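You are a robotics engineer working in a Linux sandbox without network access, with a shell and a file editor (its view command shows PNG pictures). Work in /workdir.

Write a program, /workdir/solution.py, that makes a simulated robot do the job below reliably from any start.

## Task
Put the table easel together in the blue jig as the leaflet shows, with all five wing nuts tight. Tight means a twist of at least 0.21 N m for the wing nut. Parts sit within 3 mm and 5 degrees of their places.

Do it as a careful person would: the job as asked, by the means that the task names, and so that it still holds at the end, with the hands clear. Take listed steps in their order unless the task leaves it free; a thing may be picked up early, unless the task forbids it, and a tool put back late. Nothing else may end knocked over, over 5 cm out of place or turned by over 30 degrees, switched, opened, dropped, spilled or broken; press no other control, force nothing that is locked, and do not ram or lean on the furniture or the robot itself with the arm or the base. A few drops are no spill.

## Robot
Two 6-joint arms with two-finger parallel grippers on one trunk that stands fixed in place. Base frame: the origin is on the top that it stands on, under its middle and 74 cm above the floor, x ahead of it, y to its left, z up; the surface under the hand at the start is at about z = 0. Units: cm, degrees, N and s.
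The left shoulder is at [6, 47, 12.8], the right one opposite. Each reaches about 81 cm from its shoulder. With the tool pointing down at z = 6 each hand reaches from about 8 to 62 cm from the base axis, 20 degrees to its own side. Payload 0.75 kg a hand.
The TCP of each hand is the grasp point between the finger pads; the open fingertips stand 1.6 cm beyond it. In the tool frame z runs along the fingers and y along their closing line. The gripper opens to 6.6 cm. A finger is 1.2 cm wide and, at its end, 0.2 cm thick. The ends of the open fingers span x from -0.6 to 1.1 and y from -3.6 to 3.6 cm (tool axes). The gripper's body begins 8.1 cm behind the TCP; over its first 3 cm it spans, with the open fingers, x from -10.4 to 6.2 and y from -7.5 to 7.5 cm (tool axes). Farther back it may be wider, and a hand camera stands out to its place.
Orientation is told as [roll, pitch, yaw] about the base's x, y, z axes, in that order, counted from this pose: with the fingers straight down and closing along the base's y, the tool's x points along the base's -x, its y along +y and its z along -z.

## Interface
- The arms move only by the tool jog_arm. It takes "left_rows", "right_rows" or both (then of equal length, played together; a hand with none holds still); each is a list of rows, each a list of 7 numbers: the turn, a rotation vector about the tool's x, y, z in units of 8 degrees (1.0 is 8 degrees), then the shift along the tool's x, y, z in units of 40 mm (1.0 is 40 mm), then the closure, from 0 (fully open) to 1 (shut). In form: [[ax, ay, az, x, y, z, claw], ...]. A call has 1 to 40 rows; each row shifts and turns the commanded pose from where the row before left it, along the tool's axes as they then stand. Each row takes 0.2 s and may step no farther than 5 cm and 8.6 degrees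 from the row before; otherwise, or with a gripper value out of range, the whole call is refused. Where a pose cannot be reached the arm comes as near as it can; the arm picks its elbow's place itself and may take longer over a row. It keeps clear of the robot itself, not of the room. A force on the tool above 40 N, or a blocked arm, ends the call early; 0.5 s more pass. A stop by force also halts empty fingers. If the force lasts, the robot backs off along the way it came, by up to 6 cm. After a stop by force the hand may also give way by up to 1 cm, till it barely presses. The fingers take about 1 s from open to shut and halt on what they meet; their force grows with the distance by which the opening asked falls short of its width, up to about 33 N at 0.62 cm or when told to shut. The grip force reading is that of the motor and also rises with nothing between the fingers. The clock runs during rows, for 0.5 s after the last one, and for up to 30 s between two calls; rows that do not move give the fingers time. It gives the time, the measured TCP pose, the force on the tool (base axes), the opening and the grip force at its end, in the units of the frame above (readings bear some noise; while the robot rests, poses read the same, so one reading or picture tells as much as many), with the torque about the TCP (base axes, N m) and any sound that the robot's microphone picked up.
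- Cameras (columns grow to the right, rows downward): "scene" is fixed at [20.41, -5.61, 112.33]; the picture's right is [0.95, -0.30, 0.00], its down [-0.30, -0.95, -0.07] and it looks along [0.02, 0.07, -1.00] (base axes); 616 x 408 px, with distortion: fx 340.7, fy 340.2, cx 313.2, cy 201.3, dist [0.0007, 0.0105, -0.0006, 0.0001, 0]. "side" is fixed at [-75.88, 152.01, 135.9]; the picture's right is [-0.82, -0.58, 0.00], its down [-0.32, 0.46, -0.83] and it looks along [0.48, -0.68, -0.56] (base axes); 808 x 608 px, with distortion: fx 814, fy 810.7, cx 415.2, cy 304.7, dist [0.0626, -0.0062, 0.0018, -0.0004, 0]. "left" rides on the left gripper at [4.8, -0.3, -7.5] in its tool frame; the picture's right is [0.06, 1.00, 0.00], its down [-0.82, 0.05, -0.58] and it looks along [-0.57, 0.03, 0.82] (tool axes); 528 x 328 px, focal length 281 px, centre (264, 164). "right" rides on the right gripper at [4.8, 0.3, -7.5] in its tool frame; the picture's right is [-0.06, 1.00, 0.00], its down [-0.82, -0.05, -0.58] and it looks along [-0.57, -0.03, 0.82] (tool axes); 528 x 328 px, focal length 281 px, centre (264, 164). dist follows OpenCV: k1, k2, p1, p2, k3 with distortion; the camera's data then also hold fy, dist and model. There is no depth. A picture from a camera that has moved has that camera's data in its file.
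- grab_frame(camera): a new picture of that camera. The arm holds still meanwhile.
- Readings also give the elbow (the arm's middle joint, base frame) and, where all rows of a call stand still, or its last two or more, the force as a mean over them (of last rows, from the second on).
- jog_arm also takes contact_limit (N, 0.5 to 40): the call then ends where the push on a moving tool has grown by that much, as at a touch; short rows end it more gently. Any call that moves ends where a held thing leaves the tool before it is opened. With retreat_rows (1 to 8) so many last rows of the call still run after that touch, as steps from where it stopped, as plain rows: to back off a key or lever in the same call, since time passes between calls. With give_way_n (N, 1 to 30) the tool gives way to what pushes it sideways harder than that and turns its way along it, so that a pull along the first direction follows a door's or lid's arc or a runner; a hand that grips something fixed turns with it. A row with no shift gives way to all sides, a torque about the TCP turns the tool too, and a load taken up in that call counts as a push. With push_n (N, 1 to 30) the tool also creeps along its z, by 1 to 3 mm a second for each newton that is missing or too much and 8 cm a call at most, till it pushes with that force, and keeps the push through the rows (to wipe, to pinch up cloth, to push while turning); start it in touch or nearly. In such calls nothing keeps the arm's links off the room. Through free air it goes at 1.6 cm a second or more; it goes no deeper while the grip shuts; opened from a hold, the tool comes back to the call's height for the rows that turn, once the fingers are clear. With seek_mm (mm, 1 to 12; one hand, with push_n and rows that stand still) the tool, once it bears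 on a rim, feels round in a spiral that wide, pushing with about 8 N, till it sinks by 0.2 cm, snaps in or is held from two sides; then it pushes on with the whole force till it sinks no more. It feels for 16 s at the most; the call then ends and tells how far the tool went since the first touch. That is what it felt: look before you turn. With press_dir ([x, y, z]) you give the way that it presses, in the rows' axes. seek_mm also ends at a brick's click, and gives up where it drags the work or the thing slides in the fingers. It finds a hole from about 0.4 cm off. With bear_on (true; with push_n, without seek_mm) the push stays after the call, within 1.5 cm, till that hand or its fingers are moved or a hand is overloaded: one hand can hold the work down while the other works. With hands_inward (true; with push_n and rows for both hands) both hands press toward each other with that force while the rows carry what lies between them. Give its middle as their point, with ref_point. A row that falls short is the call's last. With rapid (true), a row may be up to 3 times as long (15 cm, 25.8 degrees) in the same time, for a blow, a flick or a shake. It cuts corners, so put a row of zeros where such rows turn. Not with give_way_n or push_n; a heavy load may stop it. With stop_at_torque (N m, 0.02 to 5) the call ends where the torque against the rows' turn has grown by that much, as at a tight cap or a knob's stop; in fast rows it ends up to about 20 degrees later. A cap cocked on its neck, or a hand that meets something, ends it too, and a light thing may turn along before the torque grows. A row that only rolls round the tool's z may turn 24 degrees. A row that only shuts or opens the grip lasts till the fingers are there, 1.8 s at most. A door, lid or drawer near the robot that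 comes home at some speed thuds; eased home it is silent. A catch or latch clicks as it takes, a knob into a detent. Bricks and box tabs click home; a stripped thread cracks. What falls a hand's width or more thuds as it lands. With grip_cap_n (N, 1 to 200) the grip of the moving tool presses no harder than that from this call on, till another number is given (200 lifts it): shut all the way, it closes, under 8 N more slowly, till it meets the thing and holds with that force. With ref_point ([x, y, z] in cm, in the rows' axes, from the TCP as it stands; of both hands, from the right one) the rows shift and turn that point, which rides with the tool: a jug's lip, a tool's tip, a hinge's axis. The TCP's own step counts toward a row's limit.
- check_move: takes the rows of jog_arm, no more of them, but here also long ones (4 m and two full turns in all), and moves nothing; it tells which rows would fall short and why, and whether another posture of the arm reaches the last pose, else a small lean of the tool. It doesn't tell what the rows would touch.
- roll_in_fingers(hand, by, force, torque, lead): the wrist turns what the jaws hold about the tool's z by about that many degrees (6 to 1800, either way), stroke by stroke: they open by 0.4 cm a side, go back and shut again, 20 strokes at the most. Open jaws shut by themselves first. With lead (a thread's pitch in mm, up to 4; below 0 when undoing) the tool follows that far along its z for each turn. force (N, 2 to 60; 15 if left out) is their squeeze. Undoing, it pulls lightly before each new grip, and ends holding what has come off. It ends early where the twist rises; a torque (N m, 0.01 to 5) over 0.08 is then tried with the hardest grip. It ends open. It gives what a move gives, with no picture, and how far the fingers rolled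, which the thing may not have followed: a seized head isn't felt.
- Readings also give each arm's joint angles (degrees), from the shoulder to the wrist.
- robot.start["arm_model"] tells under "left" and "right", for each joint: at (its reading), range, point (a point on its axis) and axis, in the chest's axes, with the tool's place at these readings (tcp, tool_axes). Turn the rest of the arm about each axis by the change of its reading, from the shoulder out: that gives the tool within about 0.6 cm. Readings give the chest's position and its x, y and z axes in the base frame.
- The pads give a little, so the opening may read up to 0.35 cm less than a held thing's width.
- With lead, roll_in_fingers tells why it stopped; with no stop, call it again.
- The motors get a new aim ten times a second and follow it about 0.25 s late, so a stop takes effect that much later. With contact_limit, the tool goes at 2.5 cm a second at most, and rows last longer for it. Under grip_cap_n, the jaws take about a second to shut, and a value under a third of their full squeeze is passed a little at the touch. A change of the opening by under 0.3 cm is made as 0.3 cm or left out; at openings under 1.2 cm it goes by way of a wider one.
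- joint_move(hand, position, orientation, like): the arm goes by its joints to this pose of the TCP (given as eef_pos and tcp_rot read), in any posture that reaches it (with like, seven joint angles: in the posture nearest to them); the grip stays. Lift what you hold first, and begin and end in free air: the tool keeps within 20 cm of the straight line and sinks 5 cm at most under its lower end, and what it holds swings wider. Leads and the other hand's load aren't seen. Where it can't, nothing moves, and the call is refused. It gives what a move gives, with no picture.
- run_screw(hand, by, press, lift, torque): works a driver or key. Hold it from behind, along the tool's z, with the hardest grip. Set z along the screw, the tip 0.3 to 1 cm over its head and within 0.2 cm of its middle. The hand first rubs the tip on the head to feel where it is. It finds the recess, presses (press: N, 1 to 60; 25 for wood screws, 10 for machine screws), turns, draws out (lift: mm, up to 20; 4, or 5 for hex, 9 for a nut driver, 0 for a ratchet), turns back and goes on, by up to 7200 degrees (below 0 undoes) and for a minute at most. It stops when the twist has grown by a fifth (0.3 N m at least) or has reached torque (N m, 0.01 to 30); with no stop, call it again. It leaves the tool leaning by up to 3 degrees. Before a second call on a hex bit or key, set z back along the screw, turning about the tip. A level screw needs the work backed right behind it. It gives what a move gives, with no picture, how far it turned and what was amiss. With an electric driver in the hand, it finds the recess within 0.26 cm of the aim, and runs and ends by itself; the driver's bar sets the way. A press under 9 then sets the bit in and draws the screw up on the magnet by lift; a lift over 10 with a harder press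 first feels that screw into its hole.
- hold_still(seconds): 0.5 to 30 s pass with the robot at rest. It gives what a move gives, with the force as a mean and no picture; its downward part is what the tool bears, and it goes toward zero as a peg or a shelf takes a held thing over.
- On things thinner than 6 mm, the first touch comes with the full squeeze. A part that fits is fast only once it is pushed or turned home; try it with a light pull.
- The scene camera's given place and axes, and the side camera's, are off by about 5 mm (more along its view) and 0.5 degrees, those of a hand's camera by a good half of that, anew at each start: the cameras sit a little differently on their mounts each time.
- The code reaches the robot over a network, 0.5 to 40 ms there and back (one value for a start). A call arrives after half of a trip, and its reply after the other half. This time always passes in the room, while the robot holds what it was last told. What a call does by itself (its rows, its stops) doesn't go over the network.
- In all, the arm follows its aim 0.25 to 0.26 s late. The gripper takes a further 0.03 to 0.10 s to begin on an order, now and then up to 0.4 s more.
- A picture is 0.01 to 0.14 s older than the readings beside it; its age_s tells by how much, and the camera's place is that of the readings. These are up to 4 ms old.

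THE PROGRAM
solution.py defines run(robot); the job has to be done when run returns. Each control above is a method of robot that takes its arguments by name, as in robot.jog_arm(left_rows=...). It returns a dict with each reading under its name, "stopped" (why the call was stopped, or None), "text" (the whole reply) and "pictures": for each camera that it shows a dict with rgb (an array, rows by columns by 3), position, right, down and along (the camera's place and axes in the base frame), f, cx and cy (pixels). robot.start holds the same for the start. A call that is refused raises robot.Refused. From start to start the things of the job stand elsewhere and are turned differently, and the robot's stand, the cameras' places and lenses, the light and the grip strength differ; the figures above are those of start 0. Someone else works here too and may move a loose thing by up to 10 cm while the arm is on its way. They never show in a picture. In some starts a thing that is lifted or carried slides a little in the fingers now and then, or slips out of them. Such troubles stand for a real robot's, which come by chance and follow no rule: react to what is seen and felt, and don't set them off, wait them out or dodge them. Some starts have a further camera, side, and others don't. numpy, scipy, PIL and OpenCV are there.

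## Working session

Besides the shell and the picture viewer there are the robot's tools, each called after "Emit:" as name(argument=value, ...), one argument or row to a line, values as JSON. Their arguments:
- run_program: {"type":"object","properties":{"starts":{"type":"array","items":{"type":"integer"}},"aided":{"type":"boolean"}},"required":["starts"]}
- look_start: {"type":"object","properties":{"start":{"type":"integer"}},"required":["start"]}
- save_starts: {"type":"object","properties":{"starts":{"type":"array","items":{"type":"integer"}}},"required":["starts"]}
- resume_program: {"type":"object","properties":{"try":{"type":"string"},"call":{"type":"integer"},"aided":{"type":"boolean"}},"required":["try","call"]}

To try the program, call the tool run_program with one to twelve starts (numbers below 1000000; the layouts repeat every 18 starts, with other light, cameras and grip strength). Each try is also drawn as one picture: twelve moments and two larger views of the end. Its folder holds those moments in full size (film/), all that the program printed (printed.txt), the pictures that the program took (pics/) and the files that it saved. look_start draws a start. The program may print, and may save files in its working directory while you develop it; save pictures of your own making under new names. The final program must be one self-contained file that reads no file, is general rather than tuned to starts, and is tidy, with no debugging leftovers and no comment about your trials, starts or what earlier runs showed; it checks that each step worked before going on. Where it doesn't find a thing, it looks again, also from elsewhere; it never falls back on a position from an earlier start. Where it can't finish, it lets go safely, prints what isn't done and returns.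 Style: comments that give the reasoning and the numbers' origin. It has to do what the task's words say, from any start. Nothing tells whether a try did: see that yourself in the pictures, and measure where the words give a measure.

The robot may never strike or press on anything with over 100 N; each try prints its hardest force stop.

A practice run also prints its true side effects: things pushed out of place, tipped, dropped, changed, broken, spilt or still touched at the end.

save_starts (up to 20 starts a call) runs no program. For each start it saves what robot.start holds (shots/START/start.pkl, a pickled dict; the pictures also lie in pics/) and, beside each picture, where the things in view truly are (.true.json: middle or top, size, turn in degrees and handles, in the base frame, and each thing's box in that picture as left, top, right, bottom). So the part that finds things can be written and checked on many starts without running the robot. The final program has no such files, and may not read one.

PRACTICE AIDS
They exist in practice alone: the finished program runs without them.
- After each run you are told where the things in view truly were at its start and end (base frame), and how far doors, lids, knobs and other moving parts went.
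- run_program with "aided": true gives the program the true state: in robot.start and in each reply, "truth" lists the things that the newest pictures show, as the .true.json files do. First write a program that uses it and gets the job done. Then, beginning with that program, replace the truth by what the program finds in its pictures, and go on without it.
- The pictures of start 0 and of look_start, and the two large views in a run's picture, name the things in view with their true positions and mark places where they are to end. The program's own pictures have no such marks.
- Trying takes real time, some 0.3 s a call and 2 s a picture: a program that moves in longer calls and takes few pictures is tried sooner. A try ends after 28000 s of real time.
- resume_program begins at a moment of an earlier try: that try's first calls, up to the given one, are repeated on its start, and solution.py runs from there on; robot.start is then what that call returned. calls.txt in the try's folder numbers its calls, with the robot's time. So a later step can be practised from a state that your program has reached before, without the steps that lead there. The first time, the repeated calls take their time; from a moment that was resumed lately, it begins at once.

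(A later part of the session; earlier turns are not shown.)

```bash
cd /workdir; for r in 185 187 190; do echo == $r; grep -h "stroke\|tight\|aside\|lowered nut\|drifted\|SLID" runs/029_start$r/notes.txt | cut -c1-130 | sed 's/\] /]/' | head -42; done
```

```text
== 185
[779|1028s]lowered nut short=-0.05 miss=0.05,-0.06,0.05,0.17,0.37,0.09 force=-2.40,-2.60,9.00 pressed=0.36
[780|1028s]aside aside=0.03 tr=[21.5,-10.8,7.6]y-1.0t0
[783|1036s]stroke k=0 off=-0.10,0.08,0.01 F=0.50,1.80,1.60 tr=[21.5,-10.8,7.6]y-98.0t0
[807|1070s]stroke k=3 off=0.03,0.10,-0.17 F=-0.10,-0.40,1.20 tr=[21.5,-10.8,7.5]y112.0t0
[813|1090s]stroke k=6 off=0.01,-0.06,-0.06 F=0.40,-0.60,0.70 tr=[21.6,-10.8,7.4]y-67.0t0
[819|1111s]stroke k=9 off=0.03,0.02,0.05 F=0.50,0.00,0.30 tr=[21.5,-10.8,7.2]y106.0t0
[825|1131s]stroke k=12 off=0.00,0.01,-0.03 F=0.80,0.60,1.60 tr=[21.5,-10.8,7.1]y-76.0t0
[832|1146s]tight k=13 M=0.53 off=-0.04,0.19,0.05 op=1.72
[975|1335s]lowered nut short=0.03 miss=-0.05,-0.02,-0.03,-0.21,0.52,-0.05 force=4.80,6.10,11.50 pressed=0.34
[976|1335s]aside aside=0.07 tr=[39.6,-7.5,7.6]y-1.0t1
[979|1343s]stroke k=0 off=-0.00,0.02,0.10 F=-4.40,-3.80,0.00 tr=[39.5,-7.5,7.6]y-116.0t0
[985|1362s]stroke k=3 off=-0.11,-0.02,0.11 F=-0.30,-2.70,-0.70 tr=[39.5,-7.5,7.4]y97.0t0
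[991|1382s]stroke k=6 off=-0.00,0.05,0.12 F=-0.90,-1.90,-2.40 tr=[39.5,-7.6,7.3]y-84.0t0
[997|1401s]stroke k=9 off=-0.00,0.02,-0.10 F=-9.70,-11.40,-2.60 tr=[39.5,-7.6,7.1]y99.0t0
[1007|1423s]tight k=11 M=0.54 off=-0.05,0.29,0.14 op=1.76
[1100|1549s]lowered nut short=0.06 miss=0.01,-0.04,-0.06,-0.34,0.30,-0.09 force=7.00,9.00,10.90 pressed=0.52
[1101|1549s]aside aside=0.01 tr=[39.5,-1.5,8.2]y-121.0t0
[1104|1556s]stroke k=0 off=-0.04,-0.09,-0.39 F=-4.10,-7.10,0.50 tr=[39.6,-1.4,8.1]y91.0t0
[1112|1574s]TROUBLE step=the middle nut why=the hand has drifted off the nut
[1120|1588s]JIG SLID #149 r=0.71 n=489 by=-0.09,-0.61,0.00,0.00,0.00,-0.26
[1150|1627s]stroke k=0 off=0.20,0.18,-0.02 F=-8.50,-11.60,-4.10 tr=[39.4,-2.2,8.0]y-76.0t0
[1156|1647s]stroke k=3 off=0.04,-0.07,-0.14 F=2.10,2.10,2.00 tr=[39.4,-2.1,7.8]y100.0t0
[1162|1667s]stroke k=6 off=0.04,-0.03,-0.07 F=-3.80,-5.10,0.70 tr=[39.5,-2.0,7.7]y-78.0t0
[1172|1688s]tight k=8 M=0.49 off=-0.14,0.11,0.06 op=1.69
[1349|1924s]lowered nut short=0.11 miss=-0.01,0.01,-0.11,-0.59,0.08,0.06 force=3.70,15.50,9.80 pressed=0.28
[1350|1924s]aside aside=0.04 tr=[21.5,7.2,7.6]y75.0t0
[1353|1932s]stroke k=0 off=-0.03,-0.09,0.07 F=2.10,7.10,2.10 tr=[21.5,7.2,7.6]y-75.0t0
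[1359|1951s]stroke k=3 off=-0.01,-0.07,-0.05 F=2.30,10.40,3.60 tr=[21.5,7.2,7.4]y123.0t0
[1365|1971s]stroke k=6 off=0.01,0.01,-0.05 F=1.10,3.90,0.90 tr=[21.6,7.3,7.3]y-58.0t0
[1371|1990s]stroke k=9 off=-0.01,-0.04,0.10 F=0.90,3.30,0.30 tr=[21.6,7.3,7.1]y123.0t0
[1380|2011s]tight k=11 M=0.46 off=-0.16,-0.00,-0.23 op=1.80
[1516|2209s]lowered nut short=-0.02 miss=-0.04,-0.02,0.02,0.42,0.16,0.05 force=7.40,-7.20,8.70 pressed=1.05
[1517|2209s]aside aside=0.08 tr=[39.5,3.9,7.6]y180.0t0
[1520|2216s]stroke k=0 off=0.23,0.01,-0.47 F=-3.70,5.70,-4.10 tr=[39.5,3.9,7.6]y144.0t0
[1526|2238s]stroke k=3 off=0.12,-0.01,-0.47 F=-0.30,-0.50,0.10 tr=[39.6,3.8,7.4]y2.0t0
[1532|2258s]stroke k=6 off=0.03,0.02,-0.20 F=-3.60,4.30,0.00 tr=[39.6,3.8,7.3]y-179.0t0
[1538|2279s]stroke k=9 off=-0.02,0.00,0.09 F=1.90,-3.30,1.40 tr=[39.6,3.8,7.1]y1.0t0
[1544|2300s]stroke k=12 off=-0.05,-0.07,0.13 F=-3.20,3.60,-1.60 tr=[39.6,3.8,7.0]y-178.0t0
[1551|2310s]tight k=12 M=0.43 off=0.10,0.03,0.24 op=1.80
== 187
[894|1161s]lowered nut short=0.07 miss=-0.04,-0.05,-0.07,-0.11,0.51,-0.05 force=1.80,3.40,12.20 pressed=0.20
[895|1161s]aside aside=0.09 tr=[26.6,-15.8,7.6]y178.0t1
[898|1168s]stroke k=0 off=-0.21,0.15,0.10 F=-1.50,-1.20,2.10 tr=[26.5,-15.8,7.6]y74.0t0
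[911|1185s]TROUBLE step=the ledge's right nut why=the hand has drifted off the nut
[919|1198s]JIG SLID #95 r=0.88 n=873 by=-0.29,0.39,0.00,0.00,0.00,-0.98
[963|1254s]stroke k=0 off=-0.01,0.28,0.24 F=-1.60,-2.70,0.60 tr=[26.2,-15.2,7.5]y-41.0t0
[971|1276s]stroke k=3 off=-0.01,-0.04,0.05 F=-1.00,-1.60,0.20 tr=[26.3,-15.2,7.4]y112.0t0
[977|1298s]stroke k=6 off=0.01,-0.01,0.04 F=-0.50,-1.00,0.20 tr=[26.3,-15.2,7.2]y-70.0t0
[983|1319s]stroke k=9 off=-0.02,0.04,0.01 F=-0.50,-1.30,-1.10 tr=[26.3,-15.2,7.1]y112.0t0
[990|1335s]tight k=10 M=0.48 off=-0.08,0.24,0.02 op=1.66
[1086|1462s]lowered nut short=0.07 miss=-0.13,0.01,-0.07,-0.03,0.20,-0.04 force=0.70,0.10,9.30 pressed=0.38
[1087|1462s]aside aside=0.19 tr=[44.5,-12.3,7.6]y-1.0t2
[1119|1490s]lowered nut short=0.03 miss=0.12,0.04,-0.03,-0.21,0.11,0.12 force=-5.00,-3.80,8.70 pressed=1.87
[1120|1490s]aside aside=0.11 tr=[44.3,-12.4,7.6]y-2.0t0
[1123|1497s]stroke k=0 off=-0.04,0.11,-0.87 F=-4.60,-3.60,-1.10 tr=[44.4,-12.3,7.6]y-119.0t0
[1129|1518s]stroke k=3 off=-0.06,0.06,-0.43 F=1.00,0.70,1.80 tr=[44.4,-12.3,7.4]y95.0t0
[1135|1538s]stroke k=6 off=0.04,0.00,-0.16 F=-4.40,-5.50,-0.30 tr=[44.4,-12.3,7.3]y-83.0t0
[1141|1557s]stroke k=9 off=-0.01,0.00,0.23 F=4.30,4.00,0.10 tr=[44.4,-12.3,7.1]y97.0t0
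[1150|1578s]tight k=11 M=0.47 off=-0.02,0.15,0.17 op=1.62
[1282|1761s]lowered nut short=-0.02 miss=0.02,0.11,0.02,0.14,-0.42,-0.02 force=11.70,14.60,8.60 pressed=0.55
[1283|1761s]aside aside=0.10 tr=[44.4,-6.3,8.2]y-166.0t0
[1286|1768s]stroke k=0 off=0.16,0.15,-0.38 F=-6.10,-8.30,-3.30 tr=[44.4,-6.3,8.1]y-5.0t0
[1310|1804s]stroke k=3 off=0.21,-0.04,-0.06 F=-9.60,-9.90,-3.70 tr=[44.8,-5.8,8.0]y-164.0t0
[1316|1820s]TROUBLE step=the middle nut why=the hand has drifted off the nut
[1324|1835s]JIG SLID #126 r=0.60 n=559 by=2.97,4.31,0.00,0.00,0.00,10.36
[1477|2067s]lowered nut short=0.15 miss=0.03,-0.05,-0.15,-0.43,0.05,0.08 force=5.30,13.80,10.50 pressed=0.37
[1478|2067s]aside aside=0.08 tr=[28.1,5.7,7.6]y73.0t0
[1481|2077s]stroke k=0 off=-0.15,-0.07,0.12 F=4.60,12.20,3.60 tr=[28.2,5.7,7.5]y-95.0t0
[1487|2097s]stroke k=3 off=0.11,0.05,0.31 F=-2.90,-9.90,-2.80 tr=[28.1,5.7,7.4]y119.0t0
[1493|2116s]stroke k=6 off=-0.07,-0.01,0.00 F=-0.90,-5.10,-2.20 tr=[28.2,5.7,7.3]y-64.0t0
[1499|2136s]stroke k=9 off=-0.05,-0.04,-0.22 F=-0.20,-1.40,0.50 tr=[28.2,5.7,7.1]y122.0t0
[1508|2156s]tight k=11 M=0.49 off=-0.29,-0.02,-0.34 op=1.58
[1641|2342s]lowered nut short=0.01 miss=-0.03,0.06,-0.01,0.23,0.06,0.16 force=10.60,-12.10,12.70 pressed=0.38
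[1642|2342s]aside aside=0.05 tr=[46.5,5.3,7.6]y-46.0t0
[1645|2351s]stroke k=0 off=0.01,0.09,-0.09 F=-9.60,9.30,-1.80 tr=[46.5,5.3,7.6]y173.0t0
[1651|2371s]stroke k=3 off=0.03,0.01,0.00 F=-1.70,1.60,-0.20 tr=[46.4,5.3,7.4]y5.0t0
[1664|2400s]stroke k=6 off=-0.10,-0.17,-0.05 F=-5.70,5.30,-1.10 tr=[46.5,5.1,7.3]y-96.0t0
[1670|2420s]stroke k=9 off=0.09,-0.05,0.13 F=-0.90,1.10,0.00 tr=[46.5,5.2,7.1]y8.0t0
[1680|2442s]tight k=11 M=0.48 off=0.10,0.02,0.33 op=1.76
== 190
[663|842s]lowered nut short=0.01 miss=-0.01,0.03,-0.01,0.09,0.37,-0.16 force=-0.90,-0.50,12.40 pressed=0.24
[664|842s]aside aside=0.05 tr=[16.5,-15.8,7.6]y0.0t1
[667|851s]stroke k=0 off=-0.13,0.03,0.05 F=0.30,0.80,3.10 tr=[16.5,-15.8,7.6]y-95.0t0
[673|871s]stroke k=3 off=-0.01,0.10,0.13 F=-0.60,-1.40,-1.00 tr=[16.5,-15.8,7.4]y119.0t0
[679|892s]stroke k=6 off=0.05,0.04,0.01 F=-0.90,-2.90,-0.10 tr=[16.5,-15.8,7.3]y-64.0t0
[685|912s]stroke k=9 off=-0.03,-0.09,-0.03 F=0.50,-0.90,0.70 tr=[16.5,-15.8,7.1]y120.0t0
[695|934s]tight k=11 M=0.66 off=0.19,-0.02,-0.05 op=1.70
[793|1070s]lowered nut short=0.33 miss=-0.12,-0.15,-0.33,-0.36,0.56,-0.08 force=4.50,6.70,9.50 pressed=0.57
[794|1070s]aside aside=0.18 tr=[34.7,-12.4,7.8]y-1.0t1
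[820|1094s]lowered nut short=0.12 miss=-0.01,0.00,-0.12,-0.45,0.53,-0.14 force=1.50,2.50,10.10 pressed=0.28
[821|1094s]aside aside=0.07 tr=[34.5,-12.6,7.6]y0.0t1
[824|1103s]stroke k=0 off=-0.26,0.16,0.06 F=-3.40,-4.80,0.40 tr=[34.5,-12.6,7.6]y-114.0t0
[839|1130s]stroke k=3 off=0.04,0.12,0.04 F=-1.00,-0.20,-0.60 tr=[34.5,-12.6,7.5]y-79.0t0
[845|1151s]stroke k=6 off=-0.12,-0.02,-0.07 F=0.00,0.50,-0.70 tr=[34.5,-12.5,7.3]y101.0t0
[851|1172s]stroke k=9 off=-0.03,0.00,0.00 F=1.40,0.60,-0.70 tr=[34.5,-12.5,7.2]y-78.0t0
[857|1192s]stroke k=12 off=0.00,-0.02,-0.02 F=0.50,1.50,1.10 tr=[34.5,-12.6,7.0]y100.0t0
[863|1202s]tight k=12 M=0.52 off=0.12,0.09,-0.03 op=1.70
[959|1331s]lowered nut short=-0.00 miss=-0.05,0.01,0.00,0.07,-0.19,0.04 force=1.00,2.20,9.70 pressed=0.56
[960|1331s]aside aside=0.04 tr=[34.5,-6.6,8.2]y0.0t0
[963|1339s]stroke k=0 off=-0.17,-0.07,-0.22 F=-4.60,-6.60,0.20 tr=[34.5,-6.6,8.2]y-108.0t0
[969|1360s]stroke k=3 off=0.06,0.03,0.12 F=-6.60,-9.10,-2.80 tr=[34.5,-6.6,8.0]y106.0t0
[975|1380s]stroke k=6 off=-0.03,0.06,0.08 F=0.80,1.70,0.00 tr=[34.5,-6.6,7.9]y-79.0t0
[981|1400s]stroke k=9 off=0.01,-0.06,-0.04 F=1.50,3.40,2.60 tr=[34.5,-6.6,7.7]y104.0t0
[990|1420s]tight k=11 M=0.47 off=-0.10,0.26,-0.01 op=1.62
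[1085|1548s]lowered nut short=-0.02 miss=-0.01,-0.05,0.02,-0.26,0.27,-0.22 force=2.00,8.20,11.30 pressed=0.27
[1086|1548s]aside aside=0.07 tr=[16.5,2.6,7.6]y0.0t0
[1089|1557s]stroke k=0 off=-0.35,0.27,0.29 F=-0.10,-2.60,1.70 tr=[16.5,2.7,7.6]y-86.0t0
[1106|1588s]stroke k=3 off=0.04,0.00,0.06 F=0.00,1.10,0.90 tr=[16.6,2.7,7.5]y-59.0t0
[1112|1609s]stroke k=6 off=0.04,0.04,0.07 F=2.10,6.00,2.00 tr=[16.6,2.7,7.3]y129.0t0
[1118|1629s]stroke k=9 off=0.01,0.00,-0.01 F=1.30,2.40,1.00 tr=[16.5,2.7,7.2]y-52.0t0
[1124|1649s]stroke k=12 off=-0.01,-0.05,-0.03 F=-0.50,-1.40,0.80 tr=[16.5,2.7,7.0]y125.0t0
[1130|1659s]tight k=12 M=0.44 off=-0.01,0.03,0.09 op=1.67
[1227|1789s]lowered nut short=0.02 miss=0.02,0.02,-0.02,-0.12,0.39,0.02 force=4.80,5.90,9.20 pressed=0.32
[1228|1789s]aside aside=0.01 tr=[34.5,-0.6,7.6]y2.0t0
[1231|1798s]stroke k=0 off=-0.10,0.13,0.13 F=-8.30,-12.60,-1.20 tr=[34.5,-0.6,7.6]y-101.0t0
[1237|1820s]stroke k=3 off=-0.08,0.04,0.13 F=-3.00,-3.90,-1.00 tr=[34.5,-0.6,7.4]y110.0t0
[1243|1841s]stroke k=6 off=-0.08,0.07,0.15 F=-0.10,-3.00,-1.10 tr=[34.5,-0.7,7.3]y-76.0t0
[1249|1862s]stroke k=9 off=-0.01,-0.03,-0.00 F=1.70,3.00,2.10 tr=[34.5,-0.6,7.1]y104.0t0
[1260|1887s]tight k=11 M=0.43 off=0.05,0.13,0.19 op=1.65
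```

```bash
cd /workdir; wc -l src/*; cat src/70_job.py
```

```text
   131 src/10_space.py
   232 src/20_shapes.py
   180 src/30_sight.py
   250 src/35_find.py
   334 src/40_arm.py
   279 src/50_look.py
   398 src/60_handle.py
   221 src/70_job.py
  2025 total

# ------------------------------------------------------------------ the job

# The wrist works a nut between these angles of its joint. With the fingers as a
# fork round the wings, 45 degrees of such a stroke are play, which leaves half a turn.
STROKE = -60 * DEG, 165 * DEG
FORK, PAST_WINGS = 1.5, 4.4      # openings: just wider than a nut's body, and clear of its wing tips
TIGHT = 0.4                      # N m as read: the 0.21 asked, plus the wrist's friction and as much again as margin
ENTERS, TRAVEL = 0.2, 0.6        # a nut sinks this far over its stud before the thread takes, and then has this far to go
TRIES, MISHAPS = 7, 18           # how often one step is tried, and how many mishaps the whole job may have


class Job(Hands):
    def __init__(self, robot):
        super().__init__(robot)
        self.begun = set()       # the studs on which a nut has been let go
        self.troubles = 0

    def stud(self, kind, side):
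        """The foot of a rail's peg: side is 1 for the left one, 0 for the middle one and -1 for the right one."""
        rail = next(thing for thing in self.built if thing.kind == kind)
        spacing, height = (LEDGE_STUD, LEDGE_HEIGHT) if kind == "ledge" else (HEAD_STUD, RAIL_HEIGHT)
        return app(rail.T, (side * spacing * np.sign(rail.T[:3, 0] @ self.jig.T[:3, 1]), 0, height))

    # -------------------------------------------------------------- checking

    def measure(self, arm, kind, seat):
        """The part at or near a seat (a pose in the jig's frame), measured against the jig from two sides; or None."""
        part, long, views = Thing(kind, self.jig.T @ seat), kind in LONG_PARTS, []
        self.use(arm).gape, whim = OPEN, next(arm.whims) * (self.troubles > 0)
        self.loose.append(part)
        try:
            for s in (-1, 1):
                point = app(part.T, part.shape.middle + X * s * 0.6 * part.shape.radius * long)
                views.append(arm.glance(point, 20, arm.bearing(point) + s * 35 * DEG + whim, 10, row=80) if long else
                             arm.glance(point, 16, arm.bearing(point) + s * 45 * DEG + whim, -12, row=130, floor=12))
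        finally:
            self.forget(part)
        self.align(views, [part])
        # A nut may stand at any turn and anywhere up its stud.
        starts = [level(0, 0, z, yaw) for z in (0, TRAVEL / 2, TRAVEL) for yaw in AROUND / 2] if kind == "nut" else [np.eye(4)]
        doubt = (0.2, 0.2, 0.3, 1, 2, 1) if long else (0.06, 0.06, 0.2, 2, 2, 10 if kind == "nut" else 0.1)
        parts = [Thing(kind, self.jig.T @ seat @ start) for start in starts]
        scores = [Fit([(view, part) for view in views], self.world(), doubt, (10, 6, 4, 3, 2, 2)[not long:]).score for part in parts]
        part = parts[np.argmax(scores)]
        note("measured", part, views[0], score=max(scores), gap=gap(part.T, self.jig.T @ seat), second=dump(views[1]), tr=tr(part.kind, part.middle))
        return part if max(scores) > (0.5 if kind == "nut" else 0.4) else None

    def inspect(self, arm, kind, seat):
        """Count the part just let go as built if it is in its seat: the 3 mm allowed, and 1 mm for the measuring."""
        part = self.measure(arm, kind, seat)
        T, length = self.jig.T @ seat, SHAPES[kind].corners[:, 0]
        ends = np.outer([length.min(), length.max()], X) * (kind in LONG_PARTS)
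        if not part or norm(app(part.T, ends) - app(T, ends)).max() > (0.4 if kind in LONG_PARTS else 0.33):
            self.loose += [part] if part and kind in LONG_PARTS else []
            raise Trouble(f"the {kind} is not in its seat")
        self.loose = [thing for thing in self.loose if norm(thing.middle - part.middle) > 2]
        self.built.append(part if kind == "nut" else Thing(kind, T))
        self.part = self.taken_at = None

    # -------------------------------------------------------------- laying in

    def build(self, kind, goals, depth):
        self.fetch(kind, goals)
        arm, seat = self.hold.arm, inv(self.jig.T) @ self.hold.goal
        # The fingers may reach below a washer; it then drops the rest of the way down its stud.
        drop = max(0, 0.1 - app(self.hold.G, FINGERTIP)[:, 2].min()) if kind == "washer" else 0
        self.set_down(raised(seat, drop), depth - drop)
        self.let_go(4)
        self.inspect(arm, kind, seat)

    def rail(self, kind):
        x, z = (LEDGE_X, PLATE) if kind == "ledge" else (HEAD_X, RISER)
        self.build(kind, [self.jig.T @ level(x, 0, z, s * 90 * DEG) for s in (1, -1)], 0.9)

    def slat(self, kind, side):
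        head, foot, below = self.stud("head rail", side), self.stud("ledge", side), SLAT * (kind == "prop")
        self.build(kind, [raised(level(*head, heading(head - foot)), below)], (STUD if side else LONG_STUD) - below)

    def washer(self):
        point = self.stud("head rail", 0) + Z * (SLAT + LEAF)
        self.build("washer", [level(*point, yaw) for yaw in np.arange(24) * 15 * DEG], LONG_STUD - SLAT - LEAF)

    # -------------------------------------------------------------- screwing

    def twist(self, arm):
        """The torque with which the tool's turning is resisted."""
        return -arm.torque @ arm.T[:3, 2]

    def stroke(self, arm, angle, first=(), per_row=23 * DEG):
        """After the rows that come first, turn the nut on to this angle of the wrist. Gives whether it got tight."""
        posture = joints_of(arm.side, arm.aim)
        if not arm.play([*first, *arm.rolling(angle, per_row)], stop_at_torque=0.15) and self.twist(arm) < 0.15:
            return False
        # A stop drops the aim's lead, which holds the soft joints up. With that restored, the rest goes slowly.
        arm.follow([tool_of(arm.side, np.r_[posture[:5], joints_of(arm.side, arm.aim)[5]])])
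        for _ in range(8):
            angle = joints_of(arm.side, arm.aim)[5] + 6 * DEG
            if self.twist(arm) > TIGHT or angle > HIGHEST[5] - 2 * DEG:
                break
            arm.play(arm.rolling(angle, 3.1 * DEG) + arm.gripping(arm.gape))
        return self.twist(arm) > TIGHT

    def fork_height(self, T):
        """How high above a nut's seat the fingertips work: beside its body to the end, and higher if they sweep aslant."""
        return 0.27 + 0.022 * (180 - tilt(T))

    def screw(self, arm, place):
        """Start the thread of the nut that is gripped on its stud, then run it tight with the TCP kept at place."""
        self.hold = None
        try:
            self.stroke(arm, min(STROKE[1], joints_of(arm.side, arm.aim)[5] + 200 * DEG), per_row=12 * DEG)
            # The fingers open before the press is taken off, so that they never pull the rail out of the jig.
            rise = arm.pressed + place[2] - arm.T[2, 3]
            arm.play(arm.gripping(FORK) + arm.rows([arm.nudged(Z * rise)]))
            # The pitch is 1 mm, so 20 strokes make a centimetre.
            for k in range(round(20 * TRAVEL) + 7):
                arm.play(arm.gripping(PAST_WINGS) + arm.rolling(STROKE[0]))
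                # The nut pushes the soft arm about, so only a reading with open fingers tells where it is aimed.
                off = place - arm.T[:3, 3]
                if k % 3 == 0: note("stroke", k=k, off=off, F=arm.force, tr=tr("wing nut", place))
                if norm(off[:2]) > 0.8:
                    raise Trouble("the hand has drifted off the nut")
                steer = arm.rows([arm.eased(moved(arm.aim, 0.5 * off / max(1, norm(off) / 0.3)))])
                if self.stroke(arm, STROKE[1], steer + arm.gripping(FORK)):
                    note("tight", k=k, M=self.twist(arm), off=place - arm.T[:3, 3], op=arm.opening)
                    return
            raise Trouble("the nut does not get tight")
        finally:
            arm.grip(PAST_WINGS)
            arm.withdraw(4)

    def set_on(self, goals):
        """Fetch a nut and set it on its stud. Gives the arm and the TCP's place for screwing."""
        self.fetch("nut", goals)
        arm = self.hold.arm
        self.set_down(inv(self.jig.T) @ self.hold.goal, ENTERS)
        # The wrist's axis is to pass through the wings wherever the nut sits between the pads.
        nut, tips = arm.T @ inv(self.hold.G), app(arm.T, (0, 0, TIP))
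        across = (nut[:3, 3] - app(arm.T, (0, 0, TIP - 1))) * (1, 1, 0)
        return arm, arm.T[:3, 3] + across + Z * (nut[2, 3] - TRAVEL + self.fork_height(arm.T) - tips[2])

    def regain(self, nut, goals):
        """Grip a nut that is on its stud already. Gives the arm and the TCP's place for screwing."""
        hold = cheapest(self.delivers(self.with_arms(seating_holds("nut")), np.array(goals), 0, 2.5))
        if not hold:
            raise Trouble("no hand reaches the nut's seat")
        arm, T, self.part = self.use(hold.arm), hold.goal @ hold.G, nut
        T = inv(self.jig.T) @ raised(T, self.fork_height(T) - TRAVEL)
        arm.gape = PAST_WINGS
        arm.travel(raised(self.jig.T @ T, 3.5), CARRY + 3)
        T = self.sighted(T, arm.see())
        if arm.sink(T, 1.7) > 0.4:
            arm.withdraw(3)
            raise Trouble("the fingers do not get down beside the nut")
        # The fork takes the wings along; half its play back, they stand square to the pads.
        arm.play(arm.rolling(STROKE[0]) + arm.gripping(FORK))
        self.stroke(arm, STROKE[0] + 110 * DEG)
        arm.play(arm.rolling(joints_of(arm.side, arm.read)[5] - 22 * DEG) + arm.gripping(0))
        arm.pressed = 0.3
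        arm.follow([arm.nudged(-Z * arm.pressed)])
        return arm, T[:3, 3]

    def nut(self, rail, side):
        stack = SLAT if side else SLAT + LEAF + WASHER
        seat = inv(self.jig.T) @ level(*self.stud(rail, side) + Z * stack)
        there = (rail, side) in self.begun and self.measure(self.onlooker(app(self.jig.T, seat[:3, 3])), "nut", seat)
        goals = [self.jig.T @ seat @ level(0, 0, TRAVEL, yaw) for yaw in np.arange(24) * 15 * DEG]
        arm, place = self.regain(there, goals) if there else self.set_on(goals)
        self.begun.add((rail, side))
        self.part.T, self.taken_at = self.jig.T @ seat, None
        self.screw(arm, place)
        self.inspect(arm, "nut", seat)

    # -------------------------------------------------------------- all in all

    def steps(self):
        """Getting to know the bench, then the leaflet's steps in their order."""
        return [("calibrating the right arm", self.calibrate, self.right),
                ("looking over the right side", self.survey, self.right, "rail board", ("ledge", "head rail")),
                ("calibrating the left arm", self.calibrate, self.left),
                ("looking over the left side", self.survey, self.left, "leg board", ("leg", "mast", "prop")),
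                ("the ledge", self.rail, "ledge"), ("the head rail", self.rail, "head rail"),
                ("the right leg", self.slat, "leg", -1), ("the left leg", self.slat, "leg", 1),
                ("the mast", self.slat, "mast", 0), ("the prop", self.slat, "prop", 0), ("the washer", self.washer),
                ("the ledge's right nut", self.nut, "ledge", -1), ("the head rail's right nut", self.nut, "head rail", -1),
                ("the middle nut", self.nut, "head rail", 0), ("the ledge's left nut", self.nut, "ledge", 1),
                ("the head rail's left nut", self.nut, "head rail", 1)]

    def attempt(self, name, step, *arguments):
        """Do a step, and after a mishap look again and do it anew. Gives whether it is done."""
        for attempt in range(TRIES):
            try:
                if attempt and step not in (self.calibrate, self.survey):
                    self.recover()
                step(*arguments)
                return True
            except Exception as trouble:      # a picture that defeats the sums is a mishap like any other
                note("TROUBLE", step=name, why=str(trouble)[:110] if isinstance(trouble, Trouble) else traceback.format_exc(limit=-3))
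                print(f"Trouble with {name}: {trouble}.")
                self.troubles += 1
                if self.troubles > MISHAPS:
                    break
        return False

    def stand_clear(self):
        """Put down what is held, and take both hands away from the work."""
        for action in (self.put_back, self.free_hands, lambda: self.use(None)):
            try:
                action()
            except Trouble as trouble:
                print(f"Trouble while standing clear: {trouble}.")


def run(robot):
    job = Job(robot)
    left = job.steps()
    while left and job.attempt(*left[0]):
        left.pop(0)
    job.stand_clear()
    print("Not done: " + ", ".join(step[0] for step in left) + "." if left else "The easel is together, with all five nuts tight.")
```

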